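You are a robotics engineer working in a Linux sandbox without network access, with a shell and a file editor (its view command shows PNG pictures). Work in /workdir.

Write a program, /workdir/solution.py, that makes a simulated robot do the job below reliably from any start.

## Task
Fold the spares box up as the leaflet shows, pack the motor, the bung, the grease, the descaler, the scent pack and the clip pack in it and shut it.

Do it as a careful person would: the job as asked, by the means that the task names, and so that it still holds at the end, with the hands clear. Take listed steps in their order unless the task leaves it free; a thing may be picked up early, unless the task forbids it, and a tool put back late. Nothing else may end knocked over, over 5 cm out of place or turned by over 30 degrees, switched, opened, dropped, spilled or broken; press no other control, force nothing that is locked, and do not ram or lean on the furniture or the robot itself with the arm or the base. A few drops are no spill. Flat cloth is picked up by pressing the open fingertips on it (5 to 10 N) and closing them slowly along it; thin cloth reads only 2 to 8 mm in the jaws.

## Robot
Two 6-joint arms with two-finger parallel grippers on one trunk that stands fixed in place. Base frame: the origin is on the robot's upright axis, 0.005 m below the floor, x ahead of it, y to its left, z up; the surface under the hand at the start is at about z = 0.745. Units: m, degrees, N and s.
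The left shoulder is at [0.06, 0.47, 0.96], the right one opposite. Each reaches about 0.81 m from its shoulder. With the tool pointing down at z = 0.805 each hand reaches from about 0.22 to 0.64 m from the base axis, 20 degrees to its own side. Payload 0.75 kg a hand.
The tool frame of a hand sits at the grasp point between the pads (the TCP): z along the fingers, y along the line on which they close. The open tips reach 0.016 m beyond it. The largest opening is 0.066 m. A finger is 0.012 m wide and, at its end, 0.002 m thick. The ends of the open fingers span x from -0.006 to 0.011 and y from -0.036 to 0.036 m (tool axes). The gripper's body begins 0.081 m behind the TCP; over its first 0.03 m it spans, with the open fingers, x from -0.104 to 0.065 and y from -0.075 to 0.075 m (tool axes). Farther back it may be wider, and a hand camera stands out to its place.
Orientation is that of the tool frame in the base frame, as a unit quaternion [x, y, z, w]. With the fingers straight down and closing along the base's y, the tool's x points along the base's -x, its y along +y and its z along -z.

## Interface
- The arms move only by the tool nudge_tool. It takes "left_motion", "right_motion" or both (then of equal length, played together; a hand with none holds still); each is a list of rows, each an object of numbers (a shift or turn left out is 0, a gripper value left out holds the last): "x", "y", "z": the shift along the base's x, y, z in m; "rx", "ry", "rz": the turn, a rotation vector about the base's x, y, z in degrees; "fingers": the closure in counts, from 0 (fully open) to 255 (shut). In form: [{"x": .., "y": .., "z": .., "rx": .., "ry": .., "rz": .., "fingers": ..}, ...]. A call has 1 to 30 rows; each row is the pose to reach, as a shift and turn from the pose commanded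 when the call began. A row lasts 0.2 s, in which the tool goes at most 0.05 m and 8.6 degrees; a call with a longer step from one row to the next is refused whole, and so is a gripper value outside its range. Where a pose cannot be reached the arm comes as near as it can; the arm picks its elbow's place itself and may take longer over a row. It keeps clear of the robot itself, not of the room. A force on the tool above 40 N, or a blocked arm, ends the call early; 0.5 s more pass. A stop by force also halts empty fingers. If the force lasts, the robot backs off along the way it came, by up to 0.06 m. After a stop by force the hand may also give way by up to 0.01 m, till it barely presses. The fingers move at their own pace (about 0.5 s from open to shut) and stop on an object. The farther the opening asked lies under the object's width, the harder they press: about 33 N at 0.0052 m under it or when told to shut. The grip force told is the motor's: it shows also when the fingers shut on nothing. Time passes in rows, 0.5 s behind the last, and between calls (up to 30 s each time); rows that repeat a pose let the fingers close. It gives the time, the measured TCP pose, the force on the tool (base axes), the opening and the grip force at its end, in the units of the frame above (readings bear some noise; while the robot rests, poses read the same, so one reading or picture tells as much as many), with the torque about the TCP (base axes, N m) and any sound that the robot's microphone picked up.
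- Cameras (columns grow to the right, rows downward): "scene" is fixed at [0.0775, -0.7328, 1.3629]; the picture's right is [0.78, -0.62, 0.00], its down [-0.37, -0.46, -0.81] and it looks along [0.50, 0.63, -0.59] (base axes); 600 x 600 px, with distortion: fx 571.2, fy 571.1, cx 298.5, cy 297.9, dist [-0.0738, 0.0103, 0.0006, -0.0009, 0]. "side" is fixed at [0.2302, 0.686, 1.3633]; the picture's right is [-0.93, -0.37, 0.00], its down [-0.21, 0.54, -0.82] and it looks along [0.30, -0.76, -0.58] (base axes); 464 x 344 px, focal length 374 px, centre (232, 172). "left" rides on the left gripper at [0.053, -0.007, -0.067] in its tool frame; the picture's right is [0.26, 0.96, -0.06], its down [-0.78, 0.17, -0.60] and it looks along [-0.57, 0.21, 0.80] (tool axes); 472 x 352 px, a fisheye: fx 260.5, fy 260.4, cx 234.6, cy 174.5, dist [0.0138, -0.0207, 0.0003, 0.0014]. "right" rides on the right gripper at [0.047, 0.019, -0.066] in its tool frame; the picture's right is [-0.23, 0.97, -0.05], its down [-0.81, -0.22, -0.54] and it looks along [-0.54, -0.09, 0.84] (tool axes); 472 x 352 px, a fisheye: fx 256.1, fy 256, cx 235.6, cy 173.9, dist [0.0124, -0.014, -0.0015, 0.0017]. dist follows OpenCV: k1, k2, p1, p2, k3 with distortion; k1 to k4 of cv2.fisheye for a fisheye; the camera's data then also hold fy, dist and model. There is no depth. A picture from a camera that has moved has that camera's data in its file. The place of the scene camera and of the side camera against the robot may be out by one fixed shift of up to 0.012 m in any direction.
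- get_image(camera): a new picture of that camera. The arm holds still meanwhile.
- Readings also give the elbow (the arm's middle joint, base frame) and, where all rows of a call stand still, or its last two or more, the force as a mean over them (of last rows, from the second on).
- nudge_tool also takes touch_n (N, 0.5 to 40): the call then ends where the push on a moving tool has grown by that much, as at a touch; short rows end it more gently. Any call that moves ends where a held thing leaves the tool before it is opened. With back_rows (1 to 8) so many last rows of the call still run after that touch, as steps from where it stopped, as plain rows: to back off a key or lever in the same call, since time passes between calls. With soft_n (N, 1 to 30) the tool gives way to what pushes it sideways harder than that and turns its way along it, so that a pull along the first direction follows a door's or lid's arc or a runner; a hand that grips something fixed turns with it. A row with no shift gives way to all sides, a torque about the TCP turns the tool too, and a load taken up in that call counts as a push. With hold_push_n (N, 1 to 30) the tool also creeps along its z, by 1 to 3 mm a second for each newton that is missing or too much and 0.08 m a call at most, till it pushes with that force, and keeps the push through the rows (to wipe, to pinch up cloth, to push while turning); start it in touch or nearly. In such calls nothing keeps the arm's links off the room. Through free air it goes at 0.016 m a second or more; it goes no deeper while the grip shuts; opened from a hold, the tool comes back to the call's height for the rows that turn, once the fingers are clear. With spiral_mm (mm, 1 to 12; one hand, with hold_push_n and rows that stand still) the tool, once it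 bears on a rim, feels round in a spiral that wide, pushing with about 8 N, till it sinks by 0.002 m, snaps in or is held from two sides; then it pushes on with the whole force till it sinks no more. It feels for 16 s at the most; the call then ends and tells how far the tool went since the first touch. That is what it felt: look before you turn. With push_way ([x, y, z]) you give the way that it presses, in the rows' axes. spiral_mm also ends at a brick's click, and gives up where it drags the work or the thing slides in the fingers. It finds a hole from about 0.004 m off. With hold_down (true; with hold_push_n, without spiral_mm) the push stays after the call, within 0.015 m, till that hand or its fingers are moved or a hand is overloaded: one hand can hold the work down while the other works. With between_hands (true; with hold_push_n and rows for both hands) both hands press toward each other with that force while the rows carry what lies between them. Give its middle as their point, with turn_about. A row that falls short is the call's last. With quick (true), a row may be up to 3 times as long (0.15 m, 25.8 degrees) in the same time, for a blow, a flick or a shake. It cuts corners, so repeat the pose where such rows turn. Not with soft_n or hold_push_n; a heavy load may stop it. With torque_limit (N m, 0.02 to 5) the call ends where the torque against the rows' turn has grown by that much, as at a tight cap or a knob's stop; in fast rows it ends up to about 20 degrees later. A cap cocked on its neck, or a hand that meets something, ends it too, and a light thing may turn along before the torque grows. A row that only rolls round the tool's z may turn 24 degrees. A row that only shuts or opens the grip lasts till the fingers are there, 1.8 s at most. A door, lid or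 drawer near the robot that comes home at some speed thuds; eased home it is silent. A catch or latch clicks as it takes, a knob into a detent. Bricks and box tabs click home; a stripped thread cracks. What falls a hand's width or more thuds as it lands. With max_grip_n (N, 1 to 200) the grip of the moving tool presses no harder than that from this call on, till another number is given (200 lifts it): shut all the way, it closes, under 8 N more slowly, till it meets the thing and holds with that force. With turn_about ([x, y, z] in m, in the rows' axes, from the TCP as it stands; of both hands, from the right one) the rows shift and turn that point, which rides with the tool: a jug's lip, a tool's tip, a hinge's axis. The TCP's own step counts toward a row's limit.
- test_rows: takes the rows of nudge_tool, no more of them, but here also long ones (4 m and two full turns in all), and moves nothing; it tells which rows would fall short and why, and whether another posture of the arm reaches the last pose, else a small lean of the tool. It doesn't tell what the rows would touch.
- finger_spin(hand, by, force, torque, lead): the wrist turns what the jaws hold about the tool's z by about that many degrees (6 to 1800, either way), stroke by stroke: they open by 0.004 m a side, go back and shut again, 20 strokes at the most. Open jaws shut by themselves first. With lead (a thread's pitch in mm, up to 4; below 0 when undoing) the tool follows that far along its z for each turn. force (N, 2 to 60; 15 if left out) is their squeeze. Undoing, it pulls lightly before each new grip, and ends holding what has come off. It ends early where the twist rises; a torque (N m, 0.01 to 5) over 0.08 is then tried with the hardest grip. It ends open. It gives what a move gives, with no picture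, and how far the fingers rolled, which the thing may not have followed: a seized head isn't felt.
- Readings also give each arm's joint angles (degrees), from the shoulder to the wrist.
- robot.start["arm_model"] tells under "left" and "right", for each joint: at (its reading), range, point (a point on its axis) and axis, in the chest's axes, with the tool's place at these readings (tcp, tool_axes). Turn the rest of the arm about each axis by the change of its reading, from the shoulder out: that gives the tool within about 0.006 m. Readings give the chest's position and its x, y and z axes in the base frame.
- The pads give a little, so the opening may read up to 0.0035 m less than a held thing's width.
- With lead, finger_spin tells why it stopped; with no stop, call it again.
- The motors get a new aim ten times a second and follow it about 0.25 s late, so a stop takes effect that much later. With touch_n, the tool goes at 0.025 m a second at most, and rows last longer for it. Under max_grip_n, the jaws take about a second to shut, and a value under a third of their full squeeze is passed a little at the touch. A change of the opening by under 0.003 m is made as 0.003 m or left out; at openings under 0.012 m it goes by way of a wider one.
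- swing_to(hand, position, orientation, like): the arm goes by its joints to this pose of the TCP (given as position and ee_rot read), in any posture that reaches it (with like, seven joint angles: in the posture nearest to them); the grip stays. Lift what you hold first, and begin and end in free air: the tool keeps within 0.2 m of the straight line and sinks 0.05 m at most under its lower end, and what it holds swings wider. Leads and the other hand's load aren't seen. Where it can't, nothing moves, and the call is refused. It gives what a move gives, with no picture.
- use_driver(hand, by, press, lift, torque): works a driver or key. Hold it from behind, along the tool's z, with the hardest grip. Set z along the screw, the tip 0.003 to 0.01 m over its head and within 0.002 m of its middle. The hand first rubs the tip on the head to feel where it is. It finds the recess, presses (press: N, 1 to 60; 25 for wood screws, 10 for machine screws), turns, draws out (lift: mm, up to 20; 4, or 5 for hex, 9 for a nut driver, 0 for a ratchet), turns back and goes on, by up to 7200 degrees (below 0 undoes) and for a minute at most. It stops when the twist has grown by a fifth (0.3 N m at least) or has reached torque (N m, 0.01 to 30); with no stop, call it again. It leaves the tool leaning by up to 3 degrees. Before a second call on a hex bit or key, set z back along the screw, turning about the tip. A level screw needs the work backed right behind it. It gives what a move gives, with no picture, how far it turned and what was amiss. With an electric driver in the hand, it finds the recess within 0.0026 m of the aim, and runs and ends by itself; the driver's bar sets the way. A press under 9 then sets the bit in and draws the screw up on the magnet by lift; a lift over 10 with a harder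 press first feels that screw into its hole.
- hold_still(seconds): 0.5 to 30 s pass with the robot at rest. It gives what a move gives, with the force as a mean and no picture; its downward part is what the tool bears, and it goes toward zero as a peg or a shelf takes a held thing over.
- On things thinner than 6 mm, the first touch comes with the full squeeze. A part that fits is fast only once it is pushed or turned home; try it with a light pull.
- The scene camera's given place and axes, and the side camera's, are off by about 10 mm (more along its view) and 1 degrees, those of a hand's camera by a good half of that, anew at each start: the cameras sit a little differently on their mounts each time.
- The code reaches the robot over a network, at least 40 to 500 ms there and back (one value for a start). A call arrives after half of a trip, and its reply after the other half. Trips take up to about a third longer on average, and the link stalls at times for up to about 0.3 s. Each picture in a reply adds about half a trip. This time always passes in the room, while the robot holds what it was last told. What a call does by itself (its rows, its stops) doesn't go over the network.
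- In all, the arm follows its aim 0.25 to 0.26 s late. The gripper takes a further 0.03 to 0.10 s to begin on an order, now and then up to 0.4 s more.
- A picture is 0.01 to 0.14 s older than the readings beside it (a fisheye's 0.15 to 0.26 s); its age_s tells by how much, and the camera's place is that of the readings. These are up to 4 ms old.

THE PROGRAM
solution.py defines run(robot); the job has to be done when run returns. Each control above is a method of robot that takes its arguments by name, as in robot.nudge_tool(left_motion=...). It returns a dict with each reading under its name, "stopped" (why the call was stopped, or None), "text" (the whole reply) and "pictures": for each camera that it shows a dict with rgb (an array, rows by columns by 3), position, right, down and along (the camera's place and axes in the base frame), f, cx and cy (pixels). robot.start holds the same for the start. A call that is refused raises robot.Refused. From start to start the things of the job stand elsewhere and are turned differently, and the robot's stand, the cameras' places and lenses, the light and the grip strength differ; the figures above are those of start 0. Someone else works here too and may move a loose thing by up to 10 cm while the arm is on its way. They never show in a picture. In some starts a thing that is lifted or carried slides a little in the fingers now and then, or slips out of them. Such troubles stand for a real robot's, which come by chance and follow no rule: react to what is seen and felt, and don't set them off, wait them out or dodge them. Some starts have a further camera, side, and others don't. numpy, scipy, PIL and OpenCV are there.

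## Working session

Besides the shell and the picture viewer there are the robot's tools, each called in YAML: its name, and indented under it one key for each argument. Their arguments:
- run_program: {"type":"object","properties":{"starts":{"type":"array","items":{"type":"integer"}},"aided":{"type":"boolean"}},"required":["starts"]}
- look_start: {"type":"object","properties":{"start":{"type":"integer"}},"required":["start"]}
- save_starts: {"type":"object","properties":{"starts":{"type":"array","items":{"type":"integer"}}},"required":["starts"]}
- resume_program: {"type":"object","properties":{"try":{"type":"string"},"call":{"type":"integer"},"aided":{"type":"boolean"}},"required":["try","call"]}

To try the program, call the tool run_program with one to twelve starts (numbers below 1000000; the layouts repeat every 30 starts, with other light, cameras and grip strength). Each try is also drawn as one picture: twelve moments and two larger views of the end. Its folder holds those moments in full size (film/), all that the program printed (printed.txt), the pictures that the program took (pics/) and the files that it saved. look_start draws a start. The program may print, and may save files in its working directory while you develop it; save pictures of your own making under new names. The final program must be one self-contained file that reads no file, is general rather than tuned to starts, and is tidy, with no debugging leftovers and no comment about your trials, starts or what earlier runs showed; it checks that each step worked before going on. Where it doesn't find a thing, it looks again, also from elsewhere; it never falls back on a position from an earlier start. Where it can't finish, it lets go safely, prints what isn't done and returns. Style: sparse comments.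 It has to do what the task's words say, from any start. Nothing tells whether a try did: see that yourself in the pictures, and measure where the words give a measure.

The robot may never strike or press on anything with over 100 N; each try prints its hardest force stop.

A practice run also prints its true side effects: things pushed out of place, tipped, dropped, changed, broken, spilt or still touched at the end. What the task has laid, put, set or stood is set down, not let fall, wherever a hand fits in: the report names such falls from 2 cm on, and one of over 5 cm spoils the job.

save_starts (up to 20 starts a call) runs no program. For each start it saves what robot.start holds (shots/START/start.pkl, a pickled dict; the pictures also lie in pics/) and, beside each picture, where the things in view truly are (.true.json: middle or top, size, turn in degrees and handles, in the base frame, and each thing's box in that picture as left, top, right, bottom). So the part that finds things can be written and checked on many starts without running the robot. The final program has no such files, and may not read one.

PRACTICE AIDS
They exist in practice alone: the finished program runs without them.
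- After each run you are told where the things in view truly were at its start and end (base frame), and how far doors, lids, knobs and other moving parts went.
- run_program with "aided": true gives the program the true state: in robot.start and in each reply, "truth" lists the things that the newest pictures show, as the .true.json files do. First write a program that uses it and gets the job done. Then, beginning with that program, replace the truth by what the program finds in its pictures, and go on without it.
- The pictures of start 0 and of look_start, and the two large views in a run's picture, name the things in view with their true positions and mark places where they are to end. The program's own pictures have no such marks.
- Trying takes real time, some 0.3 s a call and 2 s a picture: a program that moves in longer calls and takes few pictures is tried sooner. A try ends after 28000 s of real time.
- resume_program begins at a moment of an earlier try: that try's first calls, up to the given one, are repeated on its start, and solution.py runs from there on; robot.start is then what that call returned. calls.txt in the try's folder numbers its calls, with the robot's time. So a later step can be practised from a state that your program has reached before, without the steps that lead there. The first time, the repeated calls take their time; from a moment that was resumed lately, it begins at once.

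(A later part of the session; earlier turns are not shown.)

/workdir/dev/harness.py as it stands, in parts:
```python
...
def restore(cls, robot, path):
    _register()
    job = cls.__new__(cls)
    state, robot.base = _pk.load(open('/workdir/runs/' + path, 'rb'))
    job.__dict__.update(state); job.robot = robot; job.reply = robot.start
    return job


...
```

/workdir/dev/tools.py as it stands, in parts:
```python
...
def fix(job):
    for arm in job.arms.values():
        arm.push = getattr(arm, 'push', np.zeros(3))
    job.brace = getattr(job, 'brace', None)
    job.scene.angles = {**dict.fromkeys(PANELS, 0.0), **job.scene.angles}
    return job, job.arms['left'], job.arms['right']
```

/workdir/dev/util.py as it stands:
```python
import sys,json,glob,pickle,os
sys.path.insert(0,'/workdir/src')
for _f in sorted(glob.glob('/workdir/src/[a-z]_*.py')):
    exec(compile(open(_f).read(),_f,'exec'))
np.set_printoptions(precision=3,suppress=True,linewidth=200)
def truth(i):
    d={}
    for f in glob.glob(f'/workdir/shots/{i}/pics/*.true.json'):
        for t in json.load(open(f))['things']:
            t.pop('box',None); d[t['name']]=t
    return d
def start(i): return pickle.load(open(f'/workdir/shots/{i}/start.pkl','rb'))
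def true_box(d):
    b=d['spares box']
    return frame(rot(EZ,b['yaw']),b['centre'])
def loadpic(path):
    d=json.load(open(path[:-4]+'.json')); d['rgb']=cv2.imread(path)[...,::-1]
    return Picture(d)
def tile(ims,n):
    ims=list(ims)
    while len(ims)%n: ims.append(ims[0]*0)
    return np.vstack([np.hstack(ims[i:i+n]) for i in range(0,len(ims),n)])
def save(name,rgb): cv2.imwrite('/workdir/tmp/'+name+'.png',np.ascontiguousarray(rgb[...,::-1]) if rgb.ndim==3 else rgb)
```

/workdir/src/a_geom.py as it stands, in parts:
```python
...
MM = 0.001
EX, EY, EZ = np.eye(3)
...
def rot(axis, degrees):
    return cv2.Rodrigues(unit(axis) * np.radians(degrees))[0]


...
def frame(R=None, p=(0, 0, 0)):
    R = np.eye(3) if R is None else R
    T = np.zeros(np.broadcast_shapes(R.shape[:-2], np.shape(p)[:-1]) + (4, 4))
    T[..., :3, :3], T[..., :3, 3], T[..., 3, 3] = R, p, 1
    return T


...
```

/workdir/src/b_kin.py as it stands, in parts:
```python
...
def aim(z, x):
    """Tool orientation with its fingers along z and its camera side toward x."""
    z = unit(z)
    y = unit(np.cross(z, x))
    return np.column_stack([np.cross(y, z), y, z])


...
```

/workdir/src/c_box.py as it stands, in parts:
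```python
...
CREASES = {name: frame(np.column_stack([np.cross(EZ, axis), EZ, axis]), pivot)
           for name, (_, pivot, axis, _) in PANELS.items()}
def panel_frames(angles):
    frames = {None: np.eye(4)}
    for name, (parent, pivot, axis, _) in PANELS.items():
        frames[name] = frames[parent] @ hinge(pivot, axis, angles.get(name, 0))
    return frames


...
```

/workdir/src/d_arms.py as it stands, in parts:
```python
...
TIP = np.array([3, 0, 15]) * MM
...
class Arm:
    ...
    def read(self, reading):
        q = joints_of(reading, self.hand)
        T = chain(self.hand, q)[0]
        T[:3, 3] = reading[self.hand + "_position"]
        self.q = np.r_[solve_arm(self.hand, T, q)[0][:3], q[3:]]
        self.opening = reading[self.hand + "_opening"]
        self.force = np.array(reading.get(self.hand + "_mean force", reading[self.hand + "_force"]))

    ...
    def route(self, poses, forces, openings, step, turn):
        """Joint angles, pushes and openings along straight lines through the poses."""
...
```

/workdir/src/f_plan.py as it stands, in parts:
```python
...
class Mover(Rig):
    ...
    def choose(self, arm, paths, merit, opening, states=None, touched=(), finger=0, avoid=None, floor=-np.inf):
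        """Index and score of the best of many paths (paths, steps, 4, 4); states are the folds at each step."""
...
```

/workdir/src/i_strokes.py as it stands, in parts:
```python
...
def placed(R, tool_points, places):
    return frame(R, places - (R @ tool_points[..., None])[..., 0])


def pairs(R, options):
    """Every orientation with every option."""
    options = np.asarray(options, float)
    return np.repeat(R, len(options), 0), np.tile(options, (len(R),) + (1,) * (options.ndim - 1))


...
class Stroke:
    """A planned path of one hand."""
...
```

```bash
cd /workdir && cat > dev/lid.py <<'E'
def plan_turn(job, arm, name, spots, states, opening=0.03, avoid=None, leans=range(-90, 91, 5), touched=None):
    """spots: (radius, along) of the fingertips"""
    lean = np.radians(leans)
    grips = np.array([aim([-np.cos(a), 0, np.sin(a)], [s * np.sin(a), 0, s * np.cos(a)]) for a in lean for s in (-1, 1)])
    grips, at = pairs(grips, np.insert(np.array(spots, float) * MM, 1, 0, 1))
    states = states[:1] * 2 + states
    turns = np.array([job.scene.box @ panel_frames({**job.scene.angles, **s})[name] @ CREASES[name] for s in states])
    paths = turns @ placed(grips, TIP, at)[:, None]
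    paths[:, 0] = paths[:, 0] @ frame(None, -0.04 * EZ)
    merit = -0.5 * grips[:, 2, 2] ** 2 - 3 * np.linalg.norm(at - at[0], axis=1)
    i, score = job.choose(arm, paths, merit, [opening] * 2 + [3 * MM] * (len(states) - 2), states, touched or [name], 0, avoid)
    return i is not None and Stroke(arm, paths[i], opening, score, name=name, states=states, at=at[i] / MM, lean=np.degrees(np.arcsin(grips[i][2, 2])))
E
cat > dev/off.py <<'E'
exec(open('/workdir/dev/util.py').read())
for _f in ('harness','tools','roll','lid'): exec(open(f'/workdir/dev/{_f}.py').read())
np.set_printoptions(precision=1,suppress=True,linewidth=200)
class Fake: start=start(21); n=0
def load(ck): return fix(restore(Folder, Fake, ck))
E
cat > dev/an15.py <<'E'
exec(open('/workdir/dev/off.py').read())
job,L,R=load('040_start21/ck_294.pkl')
job.scene.angles.update(back=38,lid=0,flap=0)
B0=job.scene.box.copy()
for dx,dy,yaw in ((0,0,0),(0,-.07,0),(-.04,0,0),(0,0,20),(0,0,-20),(0,0.06,0)):
  job.scene.box=frame(None,[dx,dy,0])@B0@frame(rot(EZ,yaw)); print('BOX',dx,dy,yaw)
  for s in (1,-1):
    n=('wing',s)
    for tag,prof in (('single',[(38,0),(38,30),(35,60),(25,85),(12,108),(0,125)]),('first',[(38,0),(38,30),(38,60),(38,95)]),('second',[(38,52),(30,75),(15,100),(0,130)])):
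        st=plan_turn(job,L,n,[(26,-s*y) for y in (250,230,205)],[{'back':b,n:a} for b,a in prof])
        print('  ',s,tag,st and (round(st.score,2),st.at,round(st.lean),np.degrees(st.route[[1,-1]]).round().tolist()))
E
python3 dev/an15.py | sed 's/np.float64//; s/array//; s/\.0\b//g'
```

```text
BOX 0 0 0
   1 single False
   1 first ((-0.56), ([  26.,    0., -250.]), 75, [[-10, 49, 68, -49, 84, 19], [-18, 29, 92, -41, 57, 106]])
   1 second False
   -1 single ((-2.06), ([ 26.,   0., 230.]), -50, [[-51, 14, 160, -3, -53, -59], [-11, 40, 115, -58, 70, -65]])
   -1 first ((-0.85), ([ 26.,   0., 250.]), -75, [[-23, 5, 152, -108, 43, 77], [-26, 6, 129, -51, 45, -75]])
   -1 second ((-0.09), ([ 26.,   0., 250.]), 0, [[-73, 23, 114, 54, 76, 7], [-28, 44, 89, -13, 86, 74]])
BOX 0 -0.07 0
   1 single False
   1 first ((-0.59), ([  26.,    0., -250.]), 75, [[-17, 53, 61, -51, 81, 12], [-26, 33, 84, -39, 55, 96]])
   1 second False
   -1 single ((-3.83), ([ 26.,   0., 250.]), -55, [[-57, 12, 151, -5, -40, 120], [-17, 42, 113, -68, 69, 115]])
   -1 first ((-1.11), ([ 26.,   0., 250.]), -75, [[-40, 9, 145, 55, -32, 79], [-37, 11, 120, 130, -37, -87]])
   -1 second ((-0.08), ([ 26.,   0., 250.]), 0, [[-76, 32, 96, 51, 83, 12], [-35, 50, 77, -17, 90, 67]])
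BOX -0.04 0 0
   1 single False
   1 first ((-0.51), ([  26.,    0., -250.]), 70, [[-11, 45, 76, -49, 85, 22], [-22, 22, 101, -36, 52, 101]])
   1 second ((-1.31), ([  26.,    0., -205.]), 50, [[-26, 50, 57, -22, 91, 45], [-18, 37, 127, 57, -49, 36]])
   -1 single False
   -1 first ((-0.98), ([ 26.,   0., 250.]), -75, [[-29, 1, 159, -117, 42, 83], [-30, 1, 137, -54, 42, -75]])
   -1 second ((-0.08), ([ 26.,   0., 250.]), -5, [[-79, 18, 119, 50, 74, 4], [-28, 38, 101, -18, 78, 77]])
BOX 0 0 20
   1 single ((-0.54), ([  26.,    0., -230.]), 55, [[-9, 42, 90, -54, 82, 22], [-21, 35, 143, 33, -59, 43]])
   1 first ((-0.38), ([  26.,    0., -250.]), 50, [[-7, 43, 87, -52, 89, 20], [-33, 16, 105, -3, 50, 50]])
   1 second ((-0.27), ([  26.,    0., -250.]), 40, [[-22, 36, 77, -20, 87, 35], [-30, 29, 147, 8, -49, 55]])
   -1 single False
   -1 first False
   -1 second ((-0.06), ([ 26.,   0., 250.]), -10, [[-79, 27, 101, 38, 85, -2], [-29, 31, 118, -38, 62, 73]])
BOX 0 0 -20
   1 single False
   1 first False
   1 second False
   -1 single ((-0.22), ([ 26.,   0., 250.]), -25, [[-27, 25, 154, 19, -72, -52], [-18, 54, 69, -19, 95, -85]])
   -1 first ((-0.3), ([ 26.,   0., 205.]), -30, [[-33, 30, 151, 17, -71, -52], [-44, 27, 92, 10, 70, -114]])
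   -1 second ((-0.77), ([ 26.,   0., 205.]), -35, [[-47, 9, 129, 41, 17, 57], [-20, 58, 66, -30, 98, 91]])
BOX 0 0.06 0
   1 single False
   1 first ((-0.56), ([  26.,    0., -250.]), 75, [[-4, 48, 70, -47, 87, 24], [-11, 26, 96, -40, 60, 113]])
   1 second False
   -1 single ((-3.68), ([ 26.,   0., 250.]), -55, [[-22, 5, 168, 35, -51, 113], [3, 41, 117, -52, 75, 122]])
   -1 first ((-0.75), ([ 26.,   0., 250.]), -75, [[-7, 3, 155, -92, 49, 77], [-15, 3, 133, -48, 51, -67]])
   -1 second ((-0.1), ([ 26.,   0., 250.]), 0, [[-70, 15, 127, 57, 71, 4], [-21, 41, 96, -9, 84, 80]])
```

```bash
cd /workdir; ls; ls src dev runs; wc -l src/*.py dev/*.py; cat src/a_geom.py src/b_kin.py src/c_box.py
```

```text
__pycache__
dev
pics
runs
shots
solution.py
src
start0
tmp
dev:
an1.py
an10.py
an11.py
an12.py
an13.py
an14.py
an15.py
an2.py
an3.py
an4.py
an5.py
an6.py
an7.py
an8.py
an9.py
build.sh
dry.py
e1.py
e10.py
e11.py
e12.py
e13.py
e14.py
e15.py
e16.py
e17.py
e18.py
e2.py
e3.py
e4.py
e5.py
e6.py
e7.py
e8.py
e9.py
fit0.py
harness.py
lead.py
lg.py
lid.py
mont.py
off.py
reach.py
rect.py
roll.py
tools.py
top.py
util.py

runs:
003_start0
004_start0
004_start21
005_start0
006_start21
007_start21
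008_start21
009_start21
010_start21
011_start21
012_start21
013_start21
014_start21
015_start21
016_start21
017_start21
018_start21
019_start21
020_start21
021_start21
022_start21
023_start21
024_start21
025_start21
026_start21
027_start21
028_start21
029_start21
030_start21
031_start21
032_start21
033_start21
034_start21
035_start21
036_start21
037_start21
038_start21
039_start21
040_start21
041_start21

src:
a_geom.py
b_kin.py
c_box.py
d_arms.py
e_blank.py
f_plan.py
g_survey.py
i_strokes.py
   131 src/a_geom.py
    75 src/b_kin.py
    85 src/c_box.py
   228 src/d_arms.py
   129 src/e_blank.py
   188 src/f_plan.py
    70 src/g_survey.py
   251 src/i_strokes.py
    27 dev/an1.py
    10 dev/an10.py
     9 dev/an11.py
    15 dev/an12.py
    19 dev/an13.py
    19 dev/an14.py
    11 dev/an15.py
    20 dev/an2.py
    31 dev/an3.py
    24 dev/an4.py
    26 dev/an5.py
    38 dev/an6.py
    29 dev/an7.py
    17 dev/an8.py
    19 dev/an9.py
    26 dev/dry.py
    26 dev/e1.py
    33 dev/e10.py
    13 dev/e11.py
    33 dev/e12.py
     9 dev/e13.py
    32 dev/e14.py
     6 dev/e15.py
    15 dev/e16.py
    25 dev/e17.py
    16 dev/e18.py
    21 dev/e2.py
     9 dev/e3.py
    17 dev/e4.py
    17 dev/e5.py
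    30 dev/e6.py
    39 dev/e7.py
    19 dev/e8.py
    29 dev/e9.py
    27 dev/fit0.py
    93 dev/harness.py
    15 dev/lead.py
     5 dev/lg.py
    12 dev/lid.py
    17 dev/mont.py
     5 dev/off.py
     9 dev/reach.py
     9 dev/rect.py
    71 dev/roll.py
    25 dev/tools.py
    14 dev/top.py
    23 dev/util.py
  2211 total
import re

import cv2
import numpy as np
from scipy import ndimage
from scipy.optimize import least_squares
from scipy.spatial.transform import Rotation

MM = 0.001
EX, EY, EZ = np.eye(3)


def unit(v):
    v = np.asarray(v, float)
    return v / np.maximum(np.linalg.norm(v, axis=-1, keepdims=True), 1e-12)


def rot(axis, degrees):
    return cv2.Rodrigues(unit(axis) * np.radians(degrees))[0]


def rotvec(R):
    return Rotation.from_matrix(R).as_rotvec()


def turned(axis, radians):
    """Rotations about a coordinate axis (0, 1 or 2), for any array of angles."""
    i, j = (axis + 1) % 3, (axis + 2) % 3
    R = np.zeros(np.shape(radians) + (3, 3))
    R[..., axis, axis] = 1
    R[..., i, i] = R[..., j, j] = np.cos(radians)
    R[..., j, i] = np.sin(radians)
    R[..., i, j] = -R[..., j, i]
    return R


def frame(R=None, p=(0, 0, 0)):
    R = np.eye(3) if R is None else R
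    T = np.zeros(np.broadcast_shapes(R.shape[:-2], np.shape(p)[:-1]) + (4, 4))
    T[..., :3, :3], T[..., :3, 3], T[..., 3, 3] = R, p, 1
    return T


def twist(v):
    return frame(cv2.Rodrigues(np.asarray(v[3:6], float))[0], v[:3])


def inv(T):
    R = np.swapaxes(T[..., :3, :3], -1, -2)
    return frame(R, -(R @ T[..., :3, 3:])[..., 0])


def apply(T, points):
    points = np.asarray(points, float)
    shift = T[..., None, :3, 3] if T.ndim > 2 and points.ndim > 1 else T[..., :3, 3]
    return points @ np.swapaxes(T[..., :3, :3], -1, -2) + shift


def hinge(point, axis, degrees):
    R = rot(axis, degrees)
    return frame(R, point - R @ point)


class Picture:
    """An image with its lens model and the camera pose that came with it."""

    def __init__(self, data):
        self.rgb = np.ascontiguousarray(data["rgb"], np.uint8)
        self.h, self.w = self.rgb.shape[:2]
        self.f = np.array([data["f"], data.get("fy", data["f"])], float)
        self.c = np.array([data["cx"], data["cy"]], float)
        self.fisheye = data.get("model") == "fisheye"
        self.k = np.zeros(5)
        if data.get("dist") is not None:
            self.k[:len(data["dist"])] = data["dist"]
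        u, _, vt = np.linalg.svd(np.column_stack([data["right"], data["down"], data["along"]]))
        self.pose = frame(u @ vt, data["position"])

    def _distort(self, xy):
        k1, k2, p1, p2, k3 = self.k
        x, y = xy[..., 0], xy[..., 1]
        r2 = np.minimum(x * x + y * y, 2.0)
        g = 1 + r2 * (k1 + r2 * (k2 + r2 * k3))
        return np.stack([x * g + 2 * p1 * x * y + p2 * (r2 + 2 * x * x),
                         y * g + p1 * (r2 + 2 * y * y) + 2 * p2 * x * y], -1)

    def _bend(self, t):
        k, t2 = self.k, np.minimum(t * t, 2.0)
        return 1 + t2 * (k[0] + t2 * (k[1] + t2 * (k[2] + t2 * k[3])))

    def pixels(self, local):
        """Pixels of points given in the camera's own frame."""
        if self.fisheye:
            r = np.maximum(np.hypot(local[..., 0], local[..., 1]), 1e-9)
            t = np.arctan2(r, local[..., 2])
            xy = local[..., :2] * (t * self._bend(t) / r)[..., None]
        else:
            xy = self._distort(local[..., :2] / np.maximum(local[..., 2:], 1e-3))
        return xy * self.f + self.c

    def rays(self, uv):
        """Unit rays of pixels in the camera's own frame."""
        xy = (np.asarray(uv, float) - self.c) / self.f
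        if self.fisheye:
            r = np.maximum(np.hypot(xy[..., 0], xy[..., 1]), 1e-9)
            t = r
            for _ in range(6):
                t = r / self._bend(t)
            return np.concatenate([xy * (np.sin(t) / r)[..., None], np.cos(t)[..., None]], -1)
        g = xy
        for _ in range(8):
            g = g + xy - self._distort(g)
        return unit(np.concatenate([g, np.ones_like(g[..., :1])], -1))

    def project(self, points, pose=None):
        return self.pixels(apply(inv(self.pose if pose is None else pose), points))

    def on_level(self, uv, z):
        d = self.rays(uv) @ self.pose[:3, :3].T
        return self.pose[:3, 3] + d * ((z - self.pose[2, 3]) / np.minimum(d[..., 2:], -1e-3))

    def inside(self, uv, margin=2):
        return ((uv[..., 0] >= margin) & (uv[..., 0] <= self.w - 1 - margin)
                & (uv[..., 1] >= margin) & (uv[..., 1] <= self.h - 1 - margin))


def sample(image, uv):
    uv = np.asarray(uv, np.float32)
    grid = uv if uv.ndim == 3 else uv.reshape(-1, 1, 2)
    out = cv2.remap(image, grid[..., 0], grid[..., 1], cv2.INTER_LINEAR, borderMode=cv2.BORDER_CONSTANT)
    return out.reshape(uv.shape[:-1] + image.shape[2:])
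SHOULDER = np.array([0.06, 0.47, 0.96])
UPPER_ARM = np.array([0.05955, 0.0, 0.3])
FOREARM, WRIST = 0.3, 0.1997
JOINT_RANGE = np.radians([[-175, 175], [-104, 70], [2, 178], [-175, 175], [-105, 126], [-175, 175]])
EASY_POSTURE = np.radians([0, 0, 90, 0, 90, 0])
SIDE = {"left": 1, "right": -1}


def joints_of(reading, hand):
    """The six moving joints in radians, with the same senses for both arms."""
    q = np.radians(np.delete(np.array(reading[hand + "_joint angles"], float), 2))
    return q * [-SIDE[hand], 1, 1, -SIDE[hand], 1, -SIDE[hand]]


def chain(hand, q):
    """Tool pose, and a point and the axis of each joint."""
    q = np.moveaxis(q, -1, 0)
    R2 = turned(2, q[0]) @ turned(1, q[1])
    R3 = R2 @ turned(1, q[2])
    R5 = R3 @ turned(2, q[3]) @ turned(1, q[4])
    shoulder = SHOULDER * [1, SIDE[hand], 1] + 0 * R2[..., 0]
    elbow = shoulder + R2 @ UPPER_ARM
    wrist = elbow + R3[..., 2] * FOREARM
    tool = frame(R5 @ turned(2, q[5]), wrist + R5[..., 2] * WRIST)
    points = np.stack([shoulder, shoulder, elbow, wrist, wrist, wrist], -2)
    axes = np.stack([EZ + 0 * wrist, R2[..., 1], R2[..., 1], R3[..., 2], R5[..., 1], R5[..., 2]], -2)
    return tool, points, axes


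def solve_arm(hand, T, near=None):
    """Joint angles for tool poses, and the reach that is left in metres."""
    d = T[..., :3, 3] - T[..., :3, 2] * WRIST - SHOULDER * [1, SIDE[hand], 1]
    span, upper = np.linalg.norm(d, axis=-1), np.linalg.norm(UPPER_ARM)
    crook = np.arctan2(UPPER_ARM[0], UPPER_ARM[2])
    at_shoulder = np.arccos(np.clip((upper ** 2 + span ** 2 - FOREARM ** 2) / (2 * upper * span), -1, 1))
    at_elbow = np.arccos(np.clip((upper ** 2 + FOREARM ** 2 - span ** 2) / (2 * upper * FOREARM), -1, 1))
    q = [np.arctan2(d[..., 1], d[..., 0]), np.arctan2(np.hypot(d[..., 0], d[..., 1]), d[..., 2]) - at_shoulder - crook,
         np.pi - at_elbow + crook]
    W = turned(1, -q[1] - q[2]) @ turned(2, -q[0]) @ T[..., :3, :3]
    q = np.stack(q + [np.arctan2(W[..., 1, 2], W[..., 0, 2]), np.arccos(np.clip(W[..., 2, 2], -1, 1)),
                      np.arctan2(W[..., 2, 1], -W[..., 2, 0])], -1)
    near, weights = (EASY_POSTURE, [0, 0, 0, 1, 0.5, 0]) if near is None else (near, np.ones(6))
    a, b = [o - 2 * np.pi * np.round((o - near) / (2 * np.pi))
            for o in (q, q * [1, 1, 1, 1, -1, 1] + [0, 0, 0, np.pi, 0, np.pi])]
    return np.where((abs(a - near) @ weights < abs(b - near) @ weights)[..., None], a, b), upper + FOREARM - span


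def posture_margin(q, spare):
    """1 or more for an easy posture, below 0 for one that cannot be used."""
    limits = np.degrees(np.minimum(q - JOINT_RANGE[:, 0], JOINT_RANGE[:, 1] - q).min(-1))
    bend = np.abs(np.degrees(q[..., 4]))
    return np.minimum((spare - 0.004) / 0.025, np.min([(limits - 4) / 15, (bend - 9) / 15, (102 - bend) / 8], 0))


def aim(z, x):
    """Tool orientation with its fingers along z and its camera side toward x."""
    z = unit(z)
    y = unit(np.cross(z, x))
    return np.column_stack([np.cross(y, z), y, z])


def pointing(azimuth, tilt, roll):
    """Tool orientation: fingers tilted from straight down toward the azimuth, then rolled.

    At roll 0 the hand camera is underneath, on the side away from the azimuth."""
    return turned(2, np.radians(azimuth)) @ turned(1, np.radians(180 - tilt)) @ turned(2, np.radians(roll))


def _orientations(step=10):
    ways = [(azimuth, tilt, roll) for tilt in range(0, 101, step) for roll in range(0, 360, 15)
            for azimuth in np.linspace(0, 360, 1 + round(360 / step * np.sin(np.radians(tilt))), endpoint=False)]
    return pointing(*np.transpose(ways))


ORIENTATIONS = _orientations()
# Box frame: origin in the middle of the bottom panel, y toward the lid, z up; lengths in mm.
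HALF_CARD = 1.6


def _mirrored(half):
    return half + [(-x, y) for x, y in reversed(half)]


def _panels():
    """name: (parent, point on the crease, axis of folding, outline in the flat blank)."""
    panels = {
        "bottom": (None, (0, 0), EX, _mirrored([(91.6, -81.6), (91.6, 81.6)])),
        "front": ("bottom", (0, -81.6), -EX, _mirrored([(93.2, -132.6), (93.2, -81.6)])),
        "rim": ("front", (0, -132.6), -EX, _mirrored([(89.3, -139.2), (89.3, -132.6)])),
        "inner": ("rim", (0, -139.2), -EX,
                  _mirrored([(33, -188.3), (35, -191.4), (66, -191.4), (68, -188.3), (86.6, -188.3), (89.3, -139.2)])),
        "back": ("bottom", (0, 81.6), EX, _mirrored([(91.6, 81.6), (91.6, 132.6)])),
        "lid": ("back", (0, 132.6), EX, _mirrored([(87, 132.6), (87, 285.3)])),
        "flap": ("lid", (0, 285.3), EX, _mirrored([(82, 285.3), (70, 328.8)])),
    }
    for s in (-1, 1):
        def sided(points):
            return [(s * x, y) for x, y in points][::s]
        panels["side", s] = ("bottom", (s * 91.6, 0), -s * EY, sided([(91.6, -78), (143, -78), (143, 78), (91.6, 78)]))
        panels["front ear", s] = (("side", s), (0, -78), -EX,
                                  sided([(95, -137.5), (131.2, -137.5), (141.2, -118), (141.2, -78), (95, -78)]))
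        panels["back ear", s] = (("side", s), (0, 78), EX,
                                 sided([(95, 78), (141.2, 78), (141.2, 116.5), (131, 135.8), (95, 135.8)]))
        panels["wing", s] = ("lid", (s * 87, 0), -s * EY,
                             sided([(87, 137.4), (101.5, 142.7), (113.5, 155.3), (123, 170.8), (130, 187.3),
                                    (130, 262.3), (87, 279.7)]))
    return {name: (parent, np.append(pivot, 0) * MM, axis, np.array(outline, float) * MM)
            for name, (parent, pivot, axis, outline) in panels.items()}


PANELS = _panels()
SLABS = {name: (np.append(outline.min(0), -HALF_CARD * MM), np.append(outline.max(0), HALF_CARD * MM))
         for name, (_, _, _, outline) in PANELS.items()}
CREASES = {name: frame(np.column_stack([np.cross(EZ, axis), EZ, axis]), pivot)
           for name, (_, pivot, axis, _) in PANELS.items()}


def panel_frames(angles):
    frames = {None: np.eye(4)}
    for name, (parent, pivot, axis, _) in PANELS.items():
        frames[name] = frames[parent] @ hinge(pivot, axis, angles.get(name, 0))
    return frames


def within(outline, points):
    x, y = points[..., 0, None], points[..., 1, None]
    a, b = outline, np.roll(outline, -1, 0)
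    crossing = (a[:, 1] > y) != (b[:, 1] > y)
    at = a[:, 0] + (y - a[:, 1]) * (b[:, 0] - a[:, 0]) / (b[:, 1] - a[:, 1] + 1e-12)
    return (crossing & (x < at)).sum(-1) % 2 == 1


def _cut_edges(step=5 * MM):
    """name: points along the panel's cut edges, with their outward normals."""
    edges = {}
    for name, (_, _, _, outline) in PANELS.items():
        points, normals = [], []
        for a, b in zip(outline, np.roll(outline, -1, 0)):
            count = int(np.linalg.norm(b - a) / step)
            normal = unit([b[1] - a[1], a[0] - b[0]])
            for i in range(count):
                p = a + (b - a) * (i + 0.5) / count
                if not any(within(other[3], p + normal * 0.3 * MM) for other in PANELS.values()):
                    points.append([*p, 0])
                    normals.append([*normal, 0])
        edges[name] = np.reshape(points, (-1, 3)), np.reshape(normals, (-1, 3))
    return edges


CUT_EDGES = _cut_edges()


def _blank_outline():
    points = np.vstack([e[0] for e in CUT_EDGES.values()])
    normals = np.vstack([e[1] for e in CUT_EDGES.values()])
    free = ~np.any([within(p[3], points + normals * 6 * MM) for p in PANELS.values()], 0)
    return points[free] + EZ * HALF_CARD * MM, normals[free]


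OUTLINE = _blank_outline()
```

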